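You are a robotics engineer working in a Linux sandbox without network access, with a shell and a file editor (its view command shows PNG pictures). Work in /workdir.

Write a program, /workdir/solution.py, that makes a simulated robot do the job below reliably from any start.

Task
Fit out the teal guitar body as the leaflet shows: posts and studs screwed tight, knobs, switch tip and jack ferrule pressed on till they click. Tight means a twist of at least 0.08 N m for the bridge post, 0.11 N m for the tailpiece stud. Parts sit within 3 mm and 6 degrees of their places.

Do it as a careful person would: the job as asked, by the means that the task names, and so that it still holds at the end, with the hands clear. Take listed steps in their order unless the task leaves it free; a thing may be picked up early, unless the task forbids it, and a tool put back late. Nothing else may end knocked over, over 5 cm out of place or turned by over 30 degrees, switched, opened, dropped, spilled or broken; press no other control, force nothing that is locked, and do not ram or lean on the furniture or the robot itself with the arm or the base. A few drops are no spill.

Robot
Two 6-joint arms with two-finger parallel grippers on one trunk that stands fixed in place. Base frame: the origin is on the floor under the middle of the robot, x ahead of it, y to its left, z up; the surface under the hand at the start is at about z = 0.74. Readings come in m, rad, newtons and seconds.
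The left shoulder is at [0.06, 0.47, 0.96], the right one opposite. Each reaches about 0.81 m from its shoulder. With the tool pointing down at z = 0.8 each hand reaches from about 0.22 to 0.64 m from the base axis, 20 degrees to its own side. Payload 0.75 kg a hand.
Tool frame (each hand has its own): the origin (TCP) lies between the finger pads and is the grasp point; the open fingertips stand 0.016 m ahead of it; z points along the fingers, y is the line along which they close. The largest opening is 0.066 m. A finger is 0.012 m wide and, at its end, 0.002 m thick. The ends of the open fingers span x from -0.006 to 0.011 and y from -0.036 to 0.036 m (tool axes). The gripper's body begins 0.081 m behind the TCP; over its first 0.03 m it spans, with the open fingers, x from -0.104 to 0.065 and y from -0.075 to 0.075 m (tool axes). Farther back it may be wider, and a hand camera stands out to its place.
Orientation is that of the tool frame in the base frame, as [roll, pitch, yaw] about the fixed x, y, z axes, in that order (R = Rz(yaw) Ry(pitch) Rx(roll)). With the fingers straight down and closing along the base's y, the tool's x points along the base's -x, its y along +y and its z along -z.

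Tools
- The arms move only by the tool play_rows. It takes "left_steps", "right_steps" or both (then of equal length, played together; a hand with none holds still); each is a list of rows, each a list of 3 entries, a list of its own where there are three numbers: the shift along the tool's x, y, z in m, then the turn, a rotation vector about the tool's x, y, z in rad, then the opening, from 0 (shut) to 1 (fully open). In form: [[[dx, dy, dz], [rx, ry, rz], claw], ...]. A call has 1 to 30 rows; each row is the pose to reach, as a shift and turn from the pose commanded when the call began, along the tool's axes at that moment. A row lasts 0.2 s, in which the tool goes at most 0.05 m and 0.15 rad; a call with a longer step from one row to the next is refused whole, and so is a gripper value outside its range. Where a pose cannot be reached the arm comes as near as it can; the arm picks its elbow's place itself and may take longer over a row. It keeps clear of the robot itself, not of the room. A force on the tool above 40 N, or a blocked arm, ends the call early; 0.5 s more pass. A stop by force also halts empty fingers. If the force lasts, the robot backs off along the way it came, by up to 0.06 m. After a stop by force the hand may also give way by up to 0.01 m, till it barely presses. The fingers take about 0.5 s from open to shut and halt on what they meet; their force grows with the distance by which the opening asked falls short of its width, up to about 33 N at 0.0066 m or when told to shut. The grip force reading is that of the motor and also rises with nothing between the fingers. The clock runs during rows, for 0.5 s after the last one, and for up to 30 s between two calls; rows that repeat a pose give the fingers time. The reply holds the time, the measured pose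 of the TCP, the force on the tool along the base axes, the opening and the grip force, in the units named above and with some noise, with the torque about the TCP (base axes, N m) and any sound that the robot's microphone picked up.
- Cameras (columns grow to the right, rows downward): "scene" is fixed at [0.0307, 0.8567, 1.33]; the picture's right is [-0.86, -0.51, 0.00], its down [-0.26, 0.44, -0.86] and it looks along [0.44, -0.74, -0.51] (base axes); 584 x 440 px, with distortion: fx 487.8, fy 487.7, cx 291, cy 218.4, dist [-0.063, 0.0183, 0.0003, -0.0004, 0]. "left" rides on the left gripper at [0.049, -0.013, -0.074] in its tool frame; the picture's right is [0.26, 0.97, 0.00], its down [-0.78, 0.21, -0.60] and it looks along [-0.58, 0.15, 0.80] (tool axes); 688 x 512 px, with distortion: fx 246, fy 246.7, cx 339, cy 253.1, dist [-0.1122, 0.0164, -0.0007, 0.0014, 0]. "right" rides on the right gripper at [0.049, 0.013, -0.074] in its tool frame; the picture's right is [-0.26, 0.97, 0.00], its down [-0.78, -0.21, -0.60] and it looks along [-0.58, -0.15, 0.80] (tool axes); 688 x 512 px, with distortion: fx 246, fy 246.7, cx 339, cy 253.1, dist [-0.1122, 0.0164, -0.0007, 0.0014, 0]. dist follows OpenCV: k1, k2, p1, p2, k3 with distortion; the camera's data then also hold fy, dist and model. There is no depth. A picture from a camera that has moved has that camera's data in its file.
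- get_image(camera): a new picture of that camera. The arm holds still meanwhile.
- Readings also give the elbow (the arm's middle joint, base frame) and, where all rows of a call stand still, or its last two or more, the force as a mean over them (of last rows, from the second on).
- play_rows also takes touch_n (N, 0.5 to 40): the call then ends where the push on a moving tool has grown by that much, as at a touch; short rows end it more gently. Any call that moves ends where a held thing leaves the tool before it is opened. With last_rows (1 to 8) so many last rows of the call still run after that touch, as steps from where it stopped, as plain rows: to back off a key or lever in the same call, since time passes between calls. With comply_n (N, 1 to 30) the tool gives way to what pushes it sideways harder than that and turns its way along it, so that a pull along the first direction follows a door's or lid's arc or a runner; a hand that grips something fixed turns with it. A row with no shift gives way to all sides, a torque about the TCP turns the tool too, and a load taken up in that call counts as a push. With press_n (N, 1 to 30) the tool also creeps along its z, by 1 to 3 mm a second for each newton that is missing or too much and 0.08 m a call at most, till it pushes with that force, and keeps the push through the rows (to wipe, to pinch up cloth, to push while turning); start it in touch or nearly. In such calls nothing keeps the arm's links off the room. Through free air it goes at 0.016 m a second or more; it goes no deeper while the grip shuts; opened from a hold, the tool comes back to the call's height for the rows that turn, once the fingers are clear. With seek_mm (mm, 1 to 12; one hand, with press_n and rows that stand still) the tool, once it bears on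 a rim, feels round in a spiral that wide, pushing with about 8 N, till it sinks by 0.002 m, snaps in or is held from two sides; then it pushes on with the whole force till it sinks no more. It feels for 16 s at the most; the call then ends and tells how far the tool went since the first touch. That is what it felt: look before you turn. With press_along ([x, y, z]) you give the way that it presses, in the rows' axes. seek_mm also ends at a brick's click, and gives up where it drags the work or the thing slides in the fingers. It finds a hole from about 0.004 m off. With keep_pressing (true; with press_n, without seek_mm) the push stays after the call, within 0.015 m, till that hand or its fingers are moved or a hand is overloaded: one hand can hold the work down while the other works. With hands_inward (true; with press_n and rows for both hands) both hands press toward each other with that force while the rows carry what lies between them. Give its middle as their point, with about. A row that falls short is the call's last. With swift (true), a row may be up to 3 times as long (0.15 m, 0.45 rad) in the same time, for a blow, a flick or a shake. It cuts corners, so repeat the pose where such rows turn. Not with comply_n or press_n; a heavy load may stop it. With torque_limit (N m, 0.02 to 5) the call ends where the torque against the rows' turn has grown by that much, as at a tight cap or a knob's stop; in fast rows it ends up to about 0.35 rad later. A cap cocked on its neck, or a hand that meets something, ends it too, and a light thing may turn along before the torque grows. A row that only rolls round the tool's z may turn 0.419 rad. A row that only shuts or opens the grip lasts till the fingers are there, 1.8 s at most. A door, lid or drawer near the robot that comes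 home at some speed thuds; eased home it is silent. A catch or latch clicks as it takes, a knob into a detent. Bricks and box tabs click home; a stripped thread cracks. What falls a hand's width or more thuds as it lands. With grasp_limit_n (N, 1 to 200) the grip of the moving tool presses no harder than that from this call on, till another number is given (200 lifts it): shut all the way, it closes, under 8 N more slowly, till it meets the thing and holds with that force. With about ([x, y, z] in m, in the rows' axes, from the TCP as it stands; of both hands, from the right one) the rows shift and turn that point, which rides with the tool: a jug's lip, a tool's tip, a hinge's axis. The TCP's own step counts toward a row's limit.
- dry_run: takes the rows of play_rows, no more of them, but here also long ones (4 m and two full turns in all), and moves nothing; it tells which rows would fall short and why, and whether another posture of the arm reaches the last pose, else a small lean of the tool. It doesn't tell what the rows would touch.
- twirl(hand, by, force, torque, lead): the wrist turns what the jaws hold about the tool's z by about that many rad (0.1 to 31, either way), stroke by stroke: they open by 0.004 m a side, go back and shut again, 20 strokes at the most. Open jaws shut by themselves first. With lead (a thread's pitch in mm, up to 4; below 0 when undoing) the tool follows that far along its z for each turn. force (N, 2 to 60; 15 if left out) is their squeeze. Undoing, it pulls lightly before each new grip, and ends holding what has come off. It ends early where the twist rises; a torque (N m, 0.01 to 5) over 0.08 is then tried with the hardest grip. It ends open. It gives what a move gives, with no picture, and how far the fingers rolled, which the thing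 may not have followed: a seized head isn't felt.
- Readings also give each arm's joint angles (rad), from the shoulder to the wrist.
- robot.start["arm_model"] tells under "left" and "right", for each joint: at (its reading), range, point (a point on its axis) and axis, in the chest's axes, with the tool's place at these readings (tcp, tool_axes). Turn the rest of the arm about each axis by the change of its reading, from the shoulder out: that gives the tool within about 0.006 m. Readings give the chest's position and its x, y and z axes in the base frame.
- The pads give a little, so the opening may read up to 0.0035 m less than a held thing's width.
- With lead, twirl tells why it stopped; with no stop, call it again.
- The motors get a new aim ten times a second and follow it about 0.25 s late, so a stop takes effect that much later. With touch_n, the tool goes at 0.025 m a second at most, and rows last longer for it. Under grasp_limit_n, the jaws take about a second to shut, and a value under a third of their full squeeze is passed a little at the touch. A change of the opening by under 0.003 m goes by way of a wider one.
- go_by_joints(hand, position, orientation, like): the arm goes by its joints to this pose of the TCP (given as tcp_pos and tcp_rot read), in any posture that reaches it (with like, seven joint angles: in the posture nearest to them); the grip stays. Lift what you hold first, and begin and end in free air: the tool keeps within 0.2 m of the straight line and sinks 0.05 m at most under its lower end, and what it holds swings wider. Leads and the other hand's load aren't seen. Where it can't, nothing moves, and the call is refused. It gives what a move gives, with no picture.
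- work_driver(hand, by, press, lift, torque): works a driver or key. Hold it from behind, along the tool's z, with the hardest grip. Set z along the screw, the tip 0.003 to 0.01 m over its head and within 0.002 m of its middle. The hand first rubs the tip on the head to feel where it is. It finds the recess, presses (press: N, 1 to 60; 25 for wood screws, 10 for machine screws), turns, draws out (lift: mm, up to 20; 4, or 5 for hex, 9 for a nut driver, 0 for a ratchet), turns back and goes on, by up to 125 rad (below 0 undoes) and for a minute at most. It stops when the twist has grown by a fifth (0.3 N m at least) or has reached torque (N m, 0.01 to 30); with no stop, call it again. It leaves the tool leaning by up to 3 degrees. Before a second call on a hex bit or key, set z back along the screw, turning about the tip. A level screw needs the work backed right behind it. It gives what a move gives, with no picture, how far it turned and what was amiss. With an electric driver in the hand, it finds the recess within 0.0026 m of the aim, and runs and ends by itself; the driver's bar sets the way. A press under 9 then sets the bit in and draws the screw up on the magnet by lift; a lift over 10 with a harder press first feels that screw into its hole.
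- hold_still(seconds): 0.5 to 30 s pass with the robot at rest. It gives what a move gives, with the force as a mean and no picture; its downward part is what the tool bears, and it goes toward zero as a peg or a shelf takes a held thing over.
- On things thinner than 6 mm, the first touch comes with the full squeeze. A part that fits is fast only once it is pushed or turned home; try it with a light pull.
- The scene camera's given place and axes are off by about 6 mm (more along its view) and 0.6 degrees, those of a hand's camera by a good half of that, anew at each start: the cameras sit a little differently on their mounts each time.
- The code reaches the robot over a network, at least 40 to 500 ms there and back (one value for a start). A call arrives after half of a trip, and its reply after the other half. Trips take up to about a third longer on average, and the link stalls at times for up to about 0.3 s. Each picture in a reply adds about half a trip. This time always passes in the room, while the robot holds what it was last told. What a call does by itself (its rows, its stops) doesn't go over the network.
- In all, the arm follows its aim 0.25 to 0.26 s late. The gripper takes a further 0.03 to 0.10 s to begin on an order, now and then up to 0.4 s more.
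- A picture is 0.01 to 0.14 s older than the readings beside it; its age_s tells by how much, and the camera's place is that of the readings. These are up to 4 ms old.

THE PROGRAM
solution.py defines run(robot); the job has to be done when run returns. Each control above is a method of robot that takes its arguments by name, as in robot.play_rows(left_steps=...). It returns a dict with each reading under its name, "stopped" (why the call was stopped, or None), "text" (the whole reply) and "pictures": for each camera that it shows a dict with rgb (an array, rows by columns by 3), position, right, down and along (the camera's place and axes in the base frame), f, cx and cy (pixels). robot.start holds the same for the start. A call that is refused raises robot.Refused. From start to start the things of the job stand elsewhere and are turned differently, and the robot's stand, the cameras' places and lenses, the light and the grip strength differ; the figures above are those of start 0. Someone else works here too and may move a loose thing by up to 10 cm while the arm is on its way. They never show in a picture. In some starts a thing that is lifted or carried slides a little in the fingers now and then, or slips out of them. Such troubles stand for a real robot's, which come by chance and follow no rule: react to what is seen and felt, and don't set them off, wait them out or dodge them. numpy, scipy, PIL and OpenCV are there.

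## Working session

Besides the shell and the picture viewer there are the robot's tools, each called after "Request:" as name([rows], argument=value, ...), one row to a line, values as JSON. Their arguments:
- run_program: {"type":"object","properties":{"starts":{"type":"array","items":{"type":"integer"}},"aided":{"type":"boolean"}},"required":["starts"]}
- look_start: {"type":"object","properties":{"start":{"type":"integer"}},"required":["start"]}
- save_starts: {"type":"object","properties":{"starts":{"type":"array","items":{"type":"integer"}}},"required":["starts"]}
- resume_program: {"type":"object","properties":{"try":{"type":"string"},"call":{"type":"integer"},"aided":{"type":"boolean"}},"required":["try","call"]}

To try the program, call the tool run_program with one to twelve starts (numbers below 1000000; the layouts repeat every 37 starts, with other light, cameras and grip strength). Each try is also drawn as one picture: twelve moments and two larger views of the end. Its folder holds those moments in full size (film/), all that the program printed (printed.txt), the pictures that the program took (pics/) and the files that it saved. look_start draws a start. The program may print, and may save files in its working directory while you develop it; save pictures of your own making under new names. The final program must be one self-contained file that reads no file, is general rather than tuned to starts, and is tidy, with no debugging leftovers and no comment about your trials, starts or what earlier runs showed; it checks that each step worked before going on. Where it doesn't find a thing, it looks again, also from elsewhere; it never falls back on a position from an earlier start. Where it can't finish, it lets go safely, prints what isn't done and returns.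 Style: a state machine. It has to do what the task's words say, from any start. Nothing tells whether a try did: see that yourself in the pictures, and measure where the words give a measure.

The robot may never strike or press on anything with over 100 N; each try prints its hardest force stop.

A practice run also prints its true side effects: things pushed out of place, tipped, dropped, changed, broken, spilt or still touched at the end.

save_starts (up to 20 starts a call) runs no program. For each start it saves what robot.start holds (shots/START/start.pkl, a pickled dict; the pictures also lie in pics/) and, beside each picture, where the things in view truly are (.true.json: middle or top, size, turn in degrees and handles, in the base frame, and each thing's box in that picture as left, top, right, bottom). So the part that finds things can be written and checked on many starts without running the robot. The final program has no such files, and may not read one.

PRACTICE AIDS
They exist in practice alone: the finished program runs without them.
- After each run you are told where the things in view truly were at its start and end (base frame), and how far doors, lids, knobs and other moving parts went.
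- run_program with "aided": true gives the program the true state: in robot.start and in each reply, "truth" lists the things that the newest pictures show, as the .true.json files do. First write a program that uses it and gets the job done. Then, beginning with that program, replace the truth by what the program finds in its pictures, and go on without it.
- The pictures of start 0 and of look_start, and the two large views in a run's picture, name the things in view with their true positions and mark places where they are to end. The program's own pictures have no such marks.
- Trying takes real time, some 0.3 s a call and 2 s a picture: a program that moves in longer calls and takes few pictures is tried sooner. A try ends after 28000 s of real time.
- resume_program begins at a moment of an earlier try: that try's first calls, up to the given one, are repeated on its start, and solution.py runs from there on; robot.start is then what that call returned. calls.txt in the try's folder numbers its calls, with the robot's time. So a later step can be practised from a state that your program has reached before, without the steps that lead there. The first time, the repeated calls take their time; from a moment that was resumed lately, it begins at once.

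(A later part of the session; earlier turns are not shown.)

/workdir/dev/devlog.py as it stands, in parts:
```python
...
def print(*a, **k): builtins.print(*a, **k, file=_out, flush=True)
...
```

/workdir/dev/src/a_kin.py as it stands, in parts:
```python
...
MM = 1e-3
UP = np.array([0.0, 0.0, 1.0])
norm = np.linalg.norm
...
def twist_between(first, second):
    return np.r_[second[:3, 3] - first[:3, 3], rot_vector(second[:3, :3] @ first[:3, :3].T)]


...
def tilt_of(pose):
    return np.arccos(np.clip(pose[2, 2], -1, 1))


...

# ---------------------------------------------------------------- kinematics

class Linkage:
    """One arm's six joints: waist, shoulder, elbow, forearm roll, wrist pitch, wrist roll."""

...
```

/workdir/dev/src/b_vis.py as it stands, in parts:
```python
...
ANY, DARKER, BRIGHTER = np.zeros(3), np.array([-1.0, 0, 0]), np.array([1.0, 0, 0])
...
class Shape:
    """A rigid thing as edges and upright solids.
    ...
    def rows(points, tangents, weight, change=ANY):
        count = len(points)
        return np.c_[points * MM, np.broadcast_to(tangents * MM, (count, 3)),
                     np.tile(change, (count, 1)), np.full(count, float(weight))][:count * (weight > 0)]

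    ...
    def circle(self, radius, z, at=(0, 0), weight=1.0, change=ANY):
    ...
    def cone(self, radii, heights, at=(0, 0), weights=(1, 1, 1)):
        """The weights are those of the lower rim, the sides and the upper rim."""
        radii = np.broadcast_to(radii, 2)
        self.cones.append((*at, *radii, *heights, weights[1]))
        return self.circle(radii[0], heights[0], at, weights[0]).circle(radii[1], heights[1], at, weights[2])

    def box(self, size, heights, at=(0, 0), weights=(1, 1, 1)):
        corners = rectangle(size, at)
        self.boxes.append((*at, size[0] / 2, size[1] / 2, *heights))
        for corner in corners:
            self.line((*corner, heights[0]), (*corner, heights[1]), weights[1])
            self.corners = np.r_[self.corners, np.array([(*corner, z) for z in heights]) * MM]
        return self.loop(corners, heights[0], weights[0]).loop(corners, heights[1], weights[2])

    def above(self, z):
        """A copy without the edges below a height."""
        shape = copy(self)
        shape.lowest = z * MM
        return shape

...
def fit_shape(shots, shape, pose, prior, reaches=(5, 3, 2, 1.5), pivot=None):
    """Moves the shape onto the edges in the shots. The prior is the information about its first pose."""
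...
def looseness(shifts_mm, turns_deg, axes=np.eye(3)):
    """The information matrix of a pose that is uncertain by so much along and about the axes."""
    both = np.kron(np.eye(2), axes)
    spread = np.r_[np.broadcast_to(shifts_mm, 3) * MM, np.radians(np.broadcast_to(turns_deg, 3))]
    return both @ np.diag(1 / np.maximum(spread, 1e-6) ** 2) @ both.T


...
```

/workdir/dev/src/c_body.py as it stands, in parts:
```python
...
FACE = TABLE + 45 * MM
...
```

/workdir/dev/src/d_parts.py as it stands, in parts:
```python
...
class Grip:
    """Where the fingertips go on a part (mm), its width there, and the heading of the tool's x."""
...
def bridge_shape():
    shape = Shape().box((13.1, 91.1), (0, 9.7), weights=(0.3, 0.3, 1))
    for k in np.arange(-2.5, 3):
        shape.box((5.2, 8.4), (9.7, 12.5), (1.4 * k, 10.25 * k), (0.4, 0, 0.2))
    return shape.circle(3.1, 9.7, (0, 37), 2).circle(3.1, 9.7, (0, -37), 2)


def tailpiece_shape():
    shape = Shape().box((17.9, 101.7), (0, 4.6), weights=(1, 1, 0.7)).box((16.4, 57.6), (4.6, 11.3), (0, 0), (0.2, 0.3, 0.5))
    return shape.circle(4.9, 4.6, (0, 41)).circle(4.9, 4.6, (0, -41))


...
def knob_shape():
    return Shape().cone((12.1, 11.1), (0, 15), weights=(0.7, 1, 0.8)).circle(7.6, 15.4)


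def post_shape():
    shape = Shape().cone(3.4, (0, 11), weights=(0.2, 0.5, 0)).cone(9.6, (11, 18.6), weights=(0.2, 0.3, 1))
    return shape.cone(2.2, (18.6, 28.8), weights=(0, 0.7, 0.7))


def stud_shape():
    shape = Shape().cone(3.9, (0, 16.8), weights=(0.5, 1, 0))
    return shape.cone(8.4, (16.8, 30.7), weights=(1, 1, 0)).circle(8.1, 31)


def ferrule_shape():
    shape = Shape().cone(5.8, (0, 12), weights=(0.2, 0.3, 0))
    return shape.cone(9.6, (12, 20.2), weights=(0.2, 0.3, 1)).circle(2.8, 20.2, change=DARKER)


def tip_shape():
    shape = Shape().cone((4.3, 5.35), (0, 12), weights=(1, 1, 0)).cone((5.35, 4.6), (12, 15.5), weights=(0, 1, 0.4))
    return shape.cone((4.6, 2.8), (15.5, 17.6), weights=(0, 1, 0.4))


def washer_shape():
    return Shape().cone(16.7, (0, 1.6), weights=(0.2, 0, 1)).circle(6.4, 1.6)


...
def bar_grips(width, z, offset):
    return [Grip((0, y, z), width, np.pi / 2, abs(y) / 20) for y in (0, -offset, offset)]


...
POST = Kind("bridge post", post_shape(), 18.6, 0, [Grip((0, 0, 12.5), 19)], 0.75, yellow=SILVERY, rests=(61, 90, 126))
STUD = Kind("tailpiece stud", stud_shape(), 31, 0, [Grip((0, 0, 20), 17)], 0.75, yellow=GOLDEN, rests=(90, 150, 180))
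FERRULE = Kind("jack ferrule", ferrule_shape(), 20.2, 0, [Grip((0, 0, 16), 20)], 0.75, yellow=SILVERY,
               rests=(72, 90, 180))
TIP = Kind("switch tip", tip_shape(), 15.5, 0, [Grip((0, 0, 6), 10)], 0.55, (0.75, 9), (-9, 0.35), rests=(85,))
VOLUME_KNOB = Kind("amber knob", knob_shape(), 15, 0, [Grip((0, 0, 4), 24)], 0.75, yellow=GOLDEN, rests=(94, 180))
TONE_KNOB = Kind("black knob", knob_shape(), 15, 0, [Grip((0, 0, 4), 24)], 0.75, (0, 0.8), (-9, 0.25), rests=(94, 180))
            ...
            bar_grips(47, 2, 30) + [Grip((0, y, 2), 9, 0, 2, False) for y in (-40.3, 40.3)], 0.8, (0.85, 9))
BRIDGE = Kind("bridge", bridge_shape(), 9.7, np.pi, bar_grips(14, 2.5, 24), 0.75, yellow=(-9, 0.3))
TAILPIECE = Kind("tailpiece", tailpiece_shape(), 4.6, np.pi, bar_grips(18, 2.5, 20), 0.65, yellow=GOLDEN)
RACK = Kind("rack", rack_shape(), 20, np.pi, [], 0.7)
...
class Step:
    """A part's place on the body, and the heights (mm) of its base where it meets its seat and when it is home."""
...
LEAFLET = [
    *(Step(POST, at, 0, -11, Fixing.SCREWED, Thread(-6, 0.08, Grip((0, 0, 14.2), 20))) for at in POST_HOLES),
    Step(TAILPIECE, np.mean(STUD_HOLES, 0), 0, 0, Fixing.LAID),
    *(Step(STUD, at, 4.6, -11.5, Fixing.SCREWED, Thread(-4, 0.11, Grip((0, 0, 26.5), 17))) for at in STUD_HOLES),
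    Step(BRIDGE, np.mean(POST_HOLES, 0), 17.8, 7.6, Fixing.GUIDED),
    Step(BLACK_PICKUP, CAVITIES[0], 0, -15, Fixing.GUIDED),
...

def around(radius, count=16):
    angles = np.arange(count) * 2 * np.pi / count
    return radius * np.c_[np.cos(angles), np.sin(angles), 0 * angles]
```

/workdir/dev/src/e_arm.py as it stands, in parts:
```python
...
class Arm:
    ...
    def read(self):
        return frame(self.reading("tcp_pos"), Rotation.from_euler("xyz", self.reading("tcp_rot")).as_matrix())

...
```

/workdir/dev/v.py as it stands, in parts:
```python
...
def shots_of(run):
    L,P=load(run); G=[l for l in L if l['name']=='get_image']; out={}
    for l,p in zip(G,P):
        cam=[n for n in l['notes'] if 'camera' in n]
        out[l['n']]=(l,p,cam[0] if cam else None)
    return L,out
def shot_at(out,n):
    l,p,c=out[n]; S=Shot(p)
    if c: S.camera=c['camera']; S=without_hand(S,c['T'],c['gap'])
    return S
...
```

View /tmp/a.png

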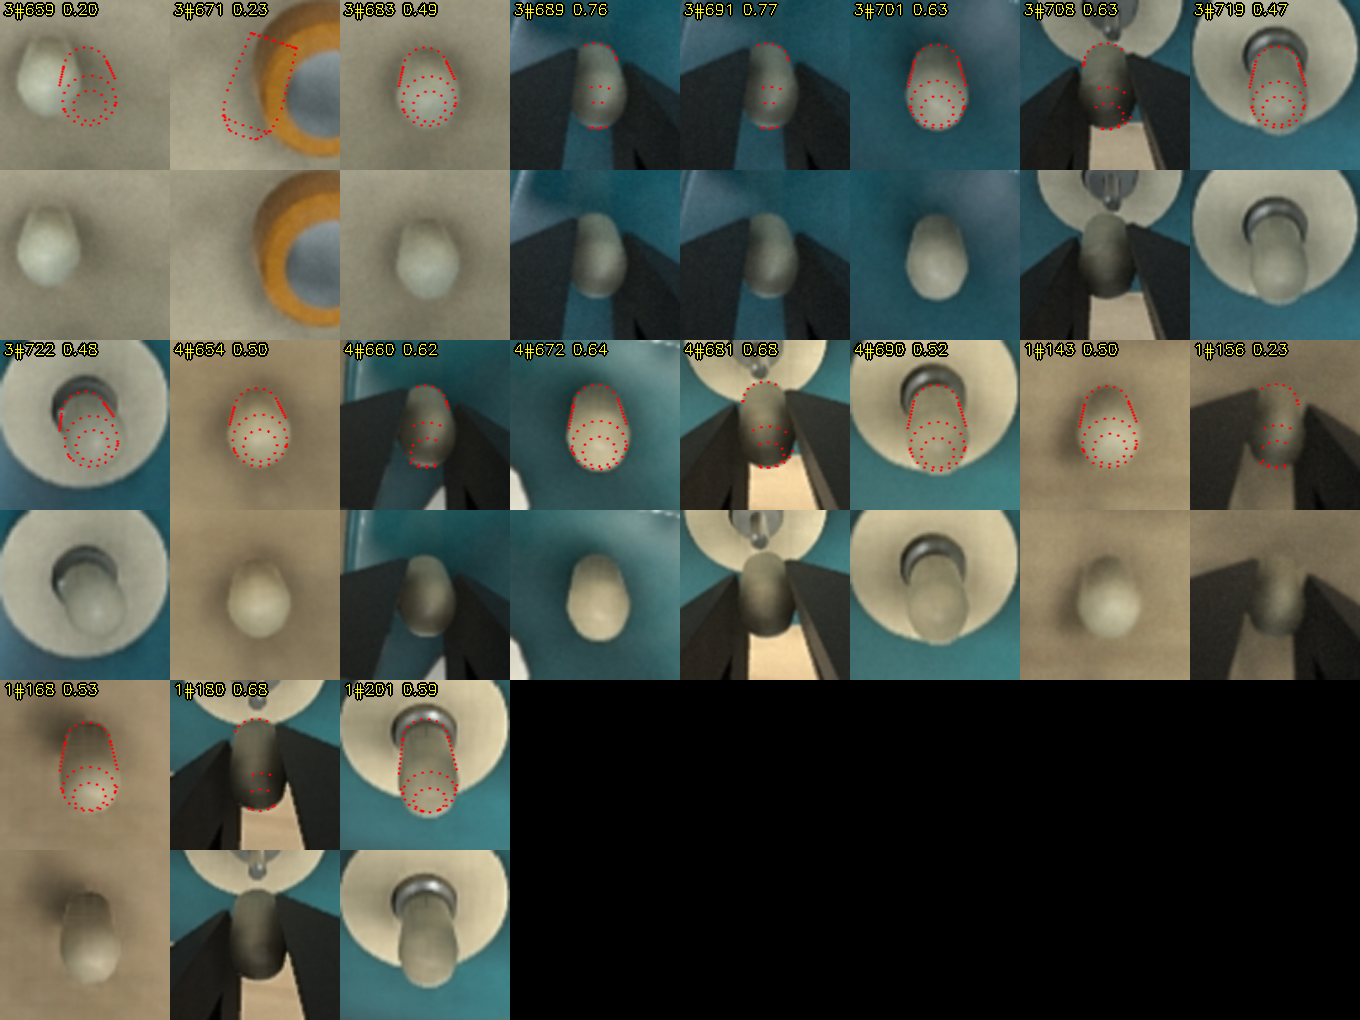

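```bash
cd /workdir/dev && python3 - <<'E'
p='src/d_parts.py'; s=open(p).read()
old=s[s.index('def tip_shape():'):s.index('def washer_shape():')]
s=s.replace(old,'''class TipShape(Shape):
    """A cone under a dome."""

    def __init__(self, foot=4.3, radius=5.4, centre=12.6):
        super().__init__()
        self.radius, self.centre = radius, centre * UP
        self.cone((foot, radius), (0, centre), weights=(1, 1, 0)).cone((radius, 1), (centre, centre + radius), weights=(0, 0, 0))

    def outlines(self, eye):
        sight = (eye / MM - self.centre) / norm(eye / MM - self.centre)
        normals = np.cross(sight, around(1, 24)[None, 5] + (0, 0, 1e-3))
        normals = around(1, 24)[:, :2] @ np.r_[normals, np.cross(sight, normals)] / norm(normals)
        normals = self.radius * normals[normals[:, 2] > -0.2]
        return super().outlines(eye) + [self.rows(self.centre + normals, np.cross(sight, normals) * np.pi / 12, 1)]


''').replace('tip_shape()','TipShape()')
s=s.replace('''        normals = np.cross(sight, around(1, 24)[None, 5] + (0, 0, 1e-3))
        normals = around(1, 24)[:, :2] @ np.r_[normals, np.cross(sight, normals)] / norm(normals)
''','''        normals = around(1, 24)[:, :2] @ np.linalg.svd(sight[None])[2][1:]
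''')
old=s[s.index('def around(radius'):]
s=s.replace(old,'')
open(p,'w').write(s)
p='src/a_kin.py'; s=open(p).read()
s=s.replace('''# ---------------------------------------------------------------- kinematics''',old.rstrip('\n')+'''


# ---------------------------------------------------------------- kinematics''')
open(p,'w').write(s)
E
cat > dims.py <<'E'
import sys
from v import *
def post(r0,z1,r1,z2,r2,z3): return Shape().cone(r0,(0,z1),weights=(.2,.5,0)).cone(r1,(z1,z2),weights=(.2,.3,1)).cone(r2,(z2,z3),weights=(0,.7,.7))
def stud(r0,z1,r1,z2,r2,z3): return Shape().cone(r0,(0,z1),weights=(.5,1,0)).cone(r1,(z1,z2),weights=(1,1,0)).circle(r2,z3)
def ferr(r0,z1,r1,z2,r2,rb): return Shape().cone(r0,(0,z1),weights=(.2,.3,0)).cone((rb,r1),(z1,z2),weights=(.2,.3,1)).circle(r2,z2,change=DARKER)
def knob(r0,r1,z1,r2,z2): return Shape().cone((r0,r1),(0,z1),weights=(.7,1,.8)).circle(r2,z2)
def tail(w,l,z1,w2,l2,z2,r): return Shape().box((w,l),(0,z1),weights=(1,1,.7)).box((w2,l2),(z1,z2),(0,0),(.2,.3,.5)).circle(r,z1,(0,41)).circle(r,z1,(0,-41))
def bridge(w,l,z1,sw,sl,z2,dx,r):
    s=Shape().box((w,l),(0,z1),weights=(.3,.3,1))
    for k in np.arange(-2.5,3): s.box((sw,sl),(z1,z2),(dx*k,10.25*k),(.4,0,.2))
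    return s.circle(r,z1,(0,37),2).circle(r,z1,(0,-37),2)
M={'switch tip':(TipShape,[4.3,5.4,12.6]),'bridge post':(post,[3.4,11,9.6,18.6,2.2,28.8]),'tailpiece stud':(stud,[3.9,16.8,8.4,30.7,8.1,31]),'jack ferrule':(ferr,[5.8,12,9.6,20.2,2.8,9.6]),'knob':(knob,[12.1,11.1,15,7.6,15.4]),'tailpiece':(tail,[17.9,101.7,4.6,16.4,57.6,11.3,4.9]),'bridge':(bridge,[13.1,91.1,9.7,5.2,8.4,12.5,1.4,3.1])}
for name,(f,p) in M.items():
    if sys.argv[1:] and name not in sys.argv[1:]: continue
    D=[]
    for run in ('017_start1','017_start3','017_start4','016_start5','015_start5','014_start1','014_start8'):
        L,out=shots_of(run)
        for n,(l,pp,c) in out.items():
            N=[x for x in l['notes'] if x.get('kind') and (x['kind']==name or name=='knob' and 'knob' in x['kind'])]
            if N and N[0]['support']>.45 and tilt_of(N[0]['guess'])<.03 and not(run=='017_start1' and n>330):
                if l['tag']=='CARRY' and norm(twist_between(N[0]['guess'],N[0]['pose'])[:3])>.0025: continue
                S=shot_at(out,n); S.rgb=None; D.append((S,N[0]['guess'],l['tag']))
    D=D[::len(D)//30+1]
    def score(p,full=False):
        sh=f(*p); o=[]
        for S,T,tag in D:
            v=tag=='VERIFY'; F=fit_shape([S],sh.above((FACE-T[2,3])/MM-.5) if v else sh,T,looseness((1.5,1.5,1.2 if v else .3),.3),(4,2.5,1.5,1.5)); o.append((F.support,*twist_between(T,F.pose)[:3]/MM,v))
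        o=np.array(o); return o if full else o[:,0].mean()
    p=np.array(p,float); best=s0=score(p)
    for st in (.5,.25,.12):
        for i in range(len(p)):
            for sg in (1,-1):
                while 1:
                    q=p.copy(); q[i]+=sg*st; v=score(q)
                    if v>best+.0007: p,best=q,v
                    else: break
    o=score(p,1); print(name,len(D),'%.3f->%.3f'%(s0,best),p,'verify dz',o[o[:,4]>0,3].round(1),flush=True)
E
time python3 dims.py
```

```text
switch tip 16 0.686->0.698 [ 4.3  5.4 13.1] verify dz [ 0.6 -0.2  1.2  1.5]
bridge post 23 0.742->0.753 [ 3.9  11.62  9.6  18.6   2.2  29.05] verify dz [ 0.8  0.1  1.5 -0.2 -0.7 -0.3 -0.7 -0.7 -0.5 -0.8]
tailpiece stud 24 0.779->0.788 [ 3.9  16.55  8.4  31.2   8.22 30.75] verify dz [ 0.3  0.3 -0.9  0.4 -0.2 -1.1]
jack ferrule 7 0.805->0.843 [ 6.05 11.    9.6  19.95  2.93  9.72] verify dz [ 0.1 -0.4  0.9]
knob 18 0.685->0.780 [12.34 11.47 14.13  7.6  15.4 ] verify dz [0.5 0.5 0.3 0.4 0.2 0.9]
tailpiece 23 0.615->0.733 [ 16.65 101.69   3.98  17.52  57.97   9.3    4.9 ] verify dz [0.4 0.3 0.1 0.1]
bridge 14 0.717->0.775 [12.85 91.23  9.95  5.7   8.9  10.88  1.4   3.22] verify dz [-2.2 -1.7 -2. ]
real	2m30.211s
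user	2m5.617s
sys	0m1.943s
```

```bash
cd /workdir/dev && python3 - <<'E'
def sub(s,a,b):
    assert a in s, a
    return s.replace(a,b)
p='src/d_parts.py'; s=open(p).read()
s=sub(s,'''    def __init__(self, foot=4.3, radius=5.4, centre=12.6):
        super().__init__()
        self.radius, self.centre = radius, centre * UP
        self.cone((foot, radius), (0, centre), weights=(1, 1, 0)).cone((radius, 1), (centre, centre + radius), weights=(0, 0, 0))
''','''    RADIUS, CENTRE = 5.4, 13 * UP

    def __init__(self):
        super().__init__()
        self.cone((4.3, self.RADIUS), (0, 13), weights=(1, 1, 0)).cone((self.RADIUS, 2), (13, 18), weights=(0, 0, 0))
''').replace('self.centre','self.CENTRE').replace('self.radius * normals','self.RADIUS * normals')
s=sub(s,'Shape().cone(3.4, (0, 11), weights=(0.2, 0.5, 0)).cone(9.6, (11, 18.6)','Shape().cone(3.8, (0, 11.5), weights=(0.2, 0.5, 0)).cone(9.6, (11.5, 18.6)')
s=sub(s,'(18.6, 28.8)','(18.6, 29.1)')
s=sub(s,'''shape.cone(8.4, (16.8, 30.7), weights=(1, 1, 0)).circle(8.1, 31)''','''shape.cone(8.4, (16.6, 30.7), weights=(1, 1, 0)).circle(8.2, 30.8)''').replace('(0, 16.8)','(0, 16.6)')
s=sub(s,'cone(5.8, (0, 12), weights=(0.2, 0.3, 0))','cone(6, (0, 11.3), weights=(0.2, 0.3, 0))')
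s=sub(s,'cone(9.6, (12, 20.2), weights=(0.2, 0.3, 1)).circle(2.8, 20.2,','cone(9.6, (11.3, 20), weights=(0.2, 0.3, 1)).circle(2.9, 20,').replace('ferrule_shape(), 20.2','ferrule_shape(), 20')
s=sub(s,'cone((12.1, 11.1), (0, 15), weights=(0.7, 1, 0.8)).circle(7.6, 15.4)','cone((12.3, 11.45), (0, 14.2), weights=(0.7, 1, 0.8)).cone(7.6, (14.2, 15.3), weights=(0, 0, 1))').replace('knob_shape(), 15,','knob_shape(), 14.75,')
s=sub(s,'''    shape = Shape().box((17.9, 101.7), (0, 4.6), weights=(1, 1, 0.7)).box((16.4, 57.6), (4.6, 11.3), (0, 0), (0.2, 0.3, 0.5))
    return shape.circle(4.9, 4.6, (0, 41)).circle(4.9, 4.6, (0, -41))''','''    shape = Shape().box((16.8, 101.7), (0, 4.1), weights=(1, 1, 0.7))
    shape.box((17.5, 58), (4.1, 9.3), weights=(0.2, 0.3, 0.5)).box((13, 54), (9.3, 11.5), weights=(0, 0, 0))
    return shape.circle(4.9, 4.1, (0, 41)).circle(4.9, 4.1, (0, -41))''').replace('tailpiece_shape(), 4.6, np.pi, bar_grips(18, 2.5, 20), 0.65','tailpiece_shape(), 4.1, np.pi, bar_grips(18, 2.5, 20), 0.7')
s=sub(s,'''box((13.1, 91.1), (0, 9.7)''','''box((12.9, 91.2), (0, 9.9)''')
s=sub(s,'''        shape.box((5.2, 8.4), (9.7, 12.5), (1.4 * k, 10.25 * k), (0.4, 0, 0.2))
    return shape.circle(3.1, 9.7, (0, 37), 2).circle(3.1, 9.7, (0, -37), 2)''','''        shape.box((5.7, 8.9), (9.9, 11), (1.4 * k, 10.25 * k), (0.4, 0, 0.2))
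        shape.box((1.5, 6), (11, 13), (1.4 * k, 10.25 * k), (0, 0, 0))
    return shape.circle(3.2, 9.9, (0, 37), 2).circle(3.2, 9.9, (0, -37), 2)''').replace('bridge_shape(), 9.7','bridge_shape(), 9.9')
s=sub(s,'TipShape(), 15.5, 0, [Grip((0, 0, 6), 10)], 0.55','TipShape(), 13, 0, [Grip((0, 0, 6), 10)], 0.6')
s=sub(s,'17.8, 7.6, Fixing','17.6, 6.7, Fixing')
s=sub(s,'Step(POST, at, 0, -11,','Step(POST, at, 0, -11.2,')
open(p,'w').write(s)
E
cat det2.py
```

```text
from det1 import *
out={}
for st in TR:
  t0=time.time()
  for h,patch,kinds in (('left',Patch((.22,0),(.82,.72)),(GUARD,WASHER,TONE_KNOB,VOLUME_KNOB,FERRULE,TIP)),('right',Patch((.22,-.66),(.82,0)),(RACK,RING,BLACK_PICKUP,SILVER_PICKUP,BRIDGE,TAILPIECE,POST,STUD))):
    V=[p for p in A if p['st']==st and p['hand']==h and p['tag']=='survey']; B=V[0]['body']
    Ss=[shot_of(p).without([apply(B,BODY.rim*MM)],1) for p in V]
    for k in kinds:
        n=sum(s.kind is k for s in LEAFLET) or 1; F=[]
        for tilt in (0,)+k.rests:
            if tilt and tilt==k.rests[0] and sorted(f[0] for f in F)[-n:][0]>.9: break
            for c in spot(Ss,patch,k,k.shelf,np.radians(tilt),n+(8 if k is TIP else 2)):
                f=fit_shape(Ss,k.shape,c,looseness((3,3,1),(8,8,8) if tilt else (.3,.3,3)),(3,2,1.5),apply(c,k.middle)); m=colour_misfit(Ss,k,f.pose); F.append((f.support/k.support-2*m,m,f))
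        F.sort(key=lambda f:-f[0]); o=[]
        for sc,m,f in F[:n+(3 if len(F)>12 else 1)]:
            t=min(TR[st].values(),key=lambda t:apart(t['pose'],f.pose)); d=apart(t['pose'],f.pose)/MM
            o.append('%s %.2f%s%s'%((NM[t['name']].name.split()[-1][:4]+('T%d'%d if t['tilt']>3 else '')) if d<(8 if t['tilt']<3 else 30) else '-',sc,'(c%.2f)'%m if m else '','@%d'%np.degrees(tilt_of(f.pose)) if tilt_of(f.pose)>.2 else ''))
        Ss=[S.without([c for f in F[:n] for c in k.shape.solids(f[2].pose)],2) for S in Ss]
        if k is WASHER: Ss=[S.without(list(TRAY.solids(G)),2) for S in Ss]
        if k is GUARD: G=F[0][2].pose
        out.setdefault(k.name,[]).append(f'{st}: '+', '.join(o))
  print(round(time.time()-t0),end=' ')
for k in out: print('\n'+k,' | '.join(out[k]),end='')
```

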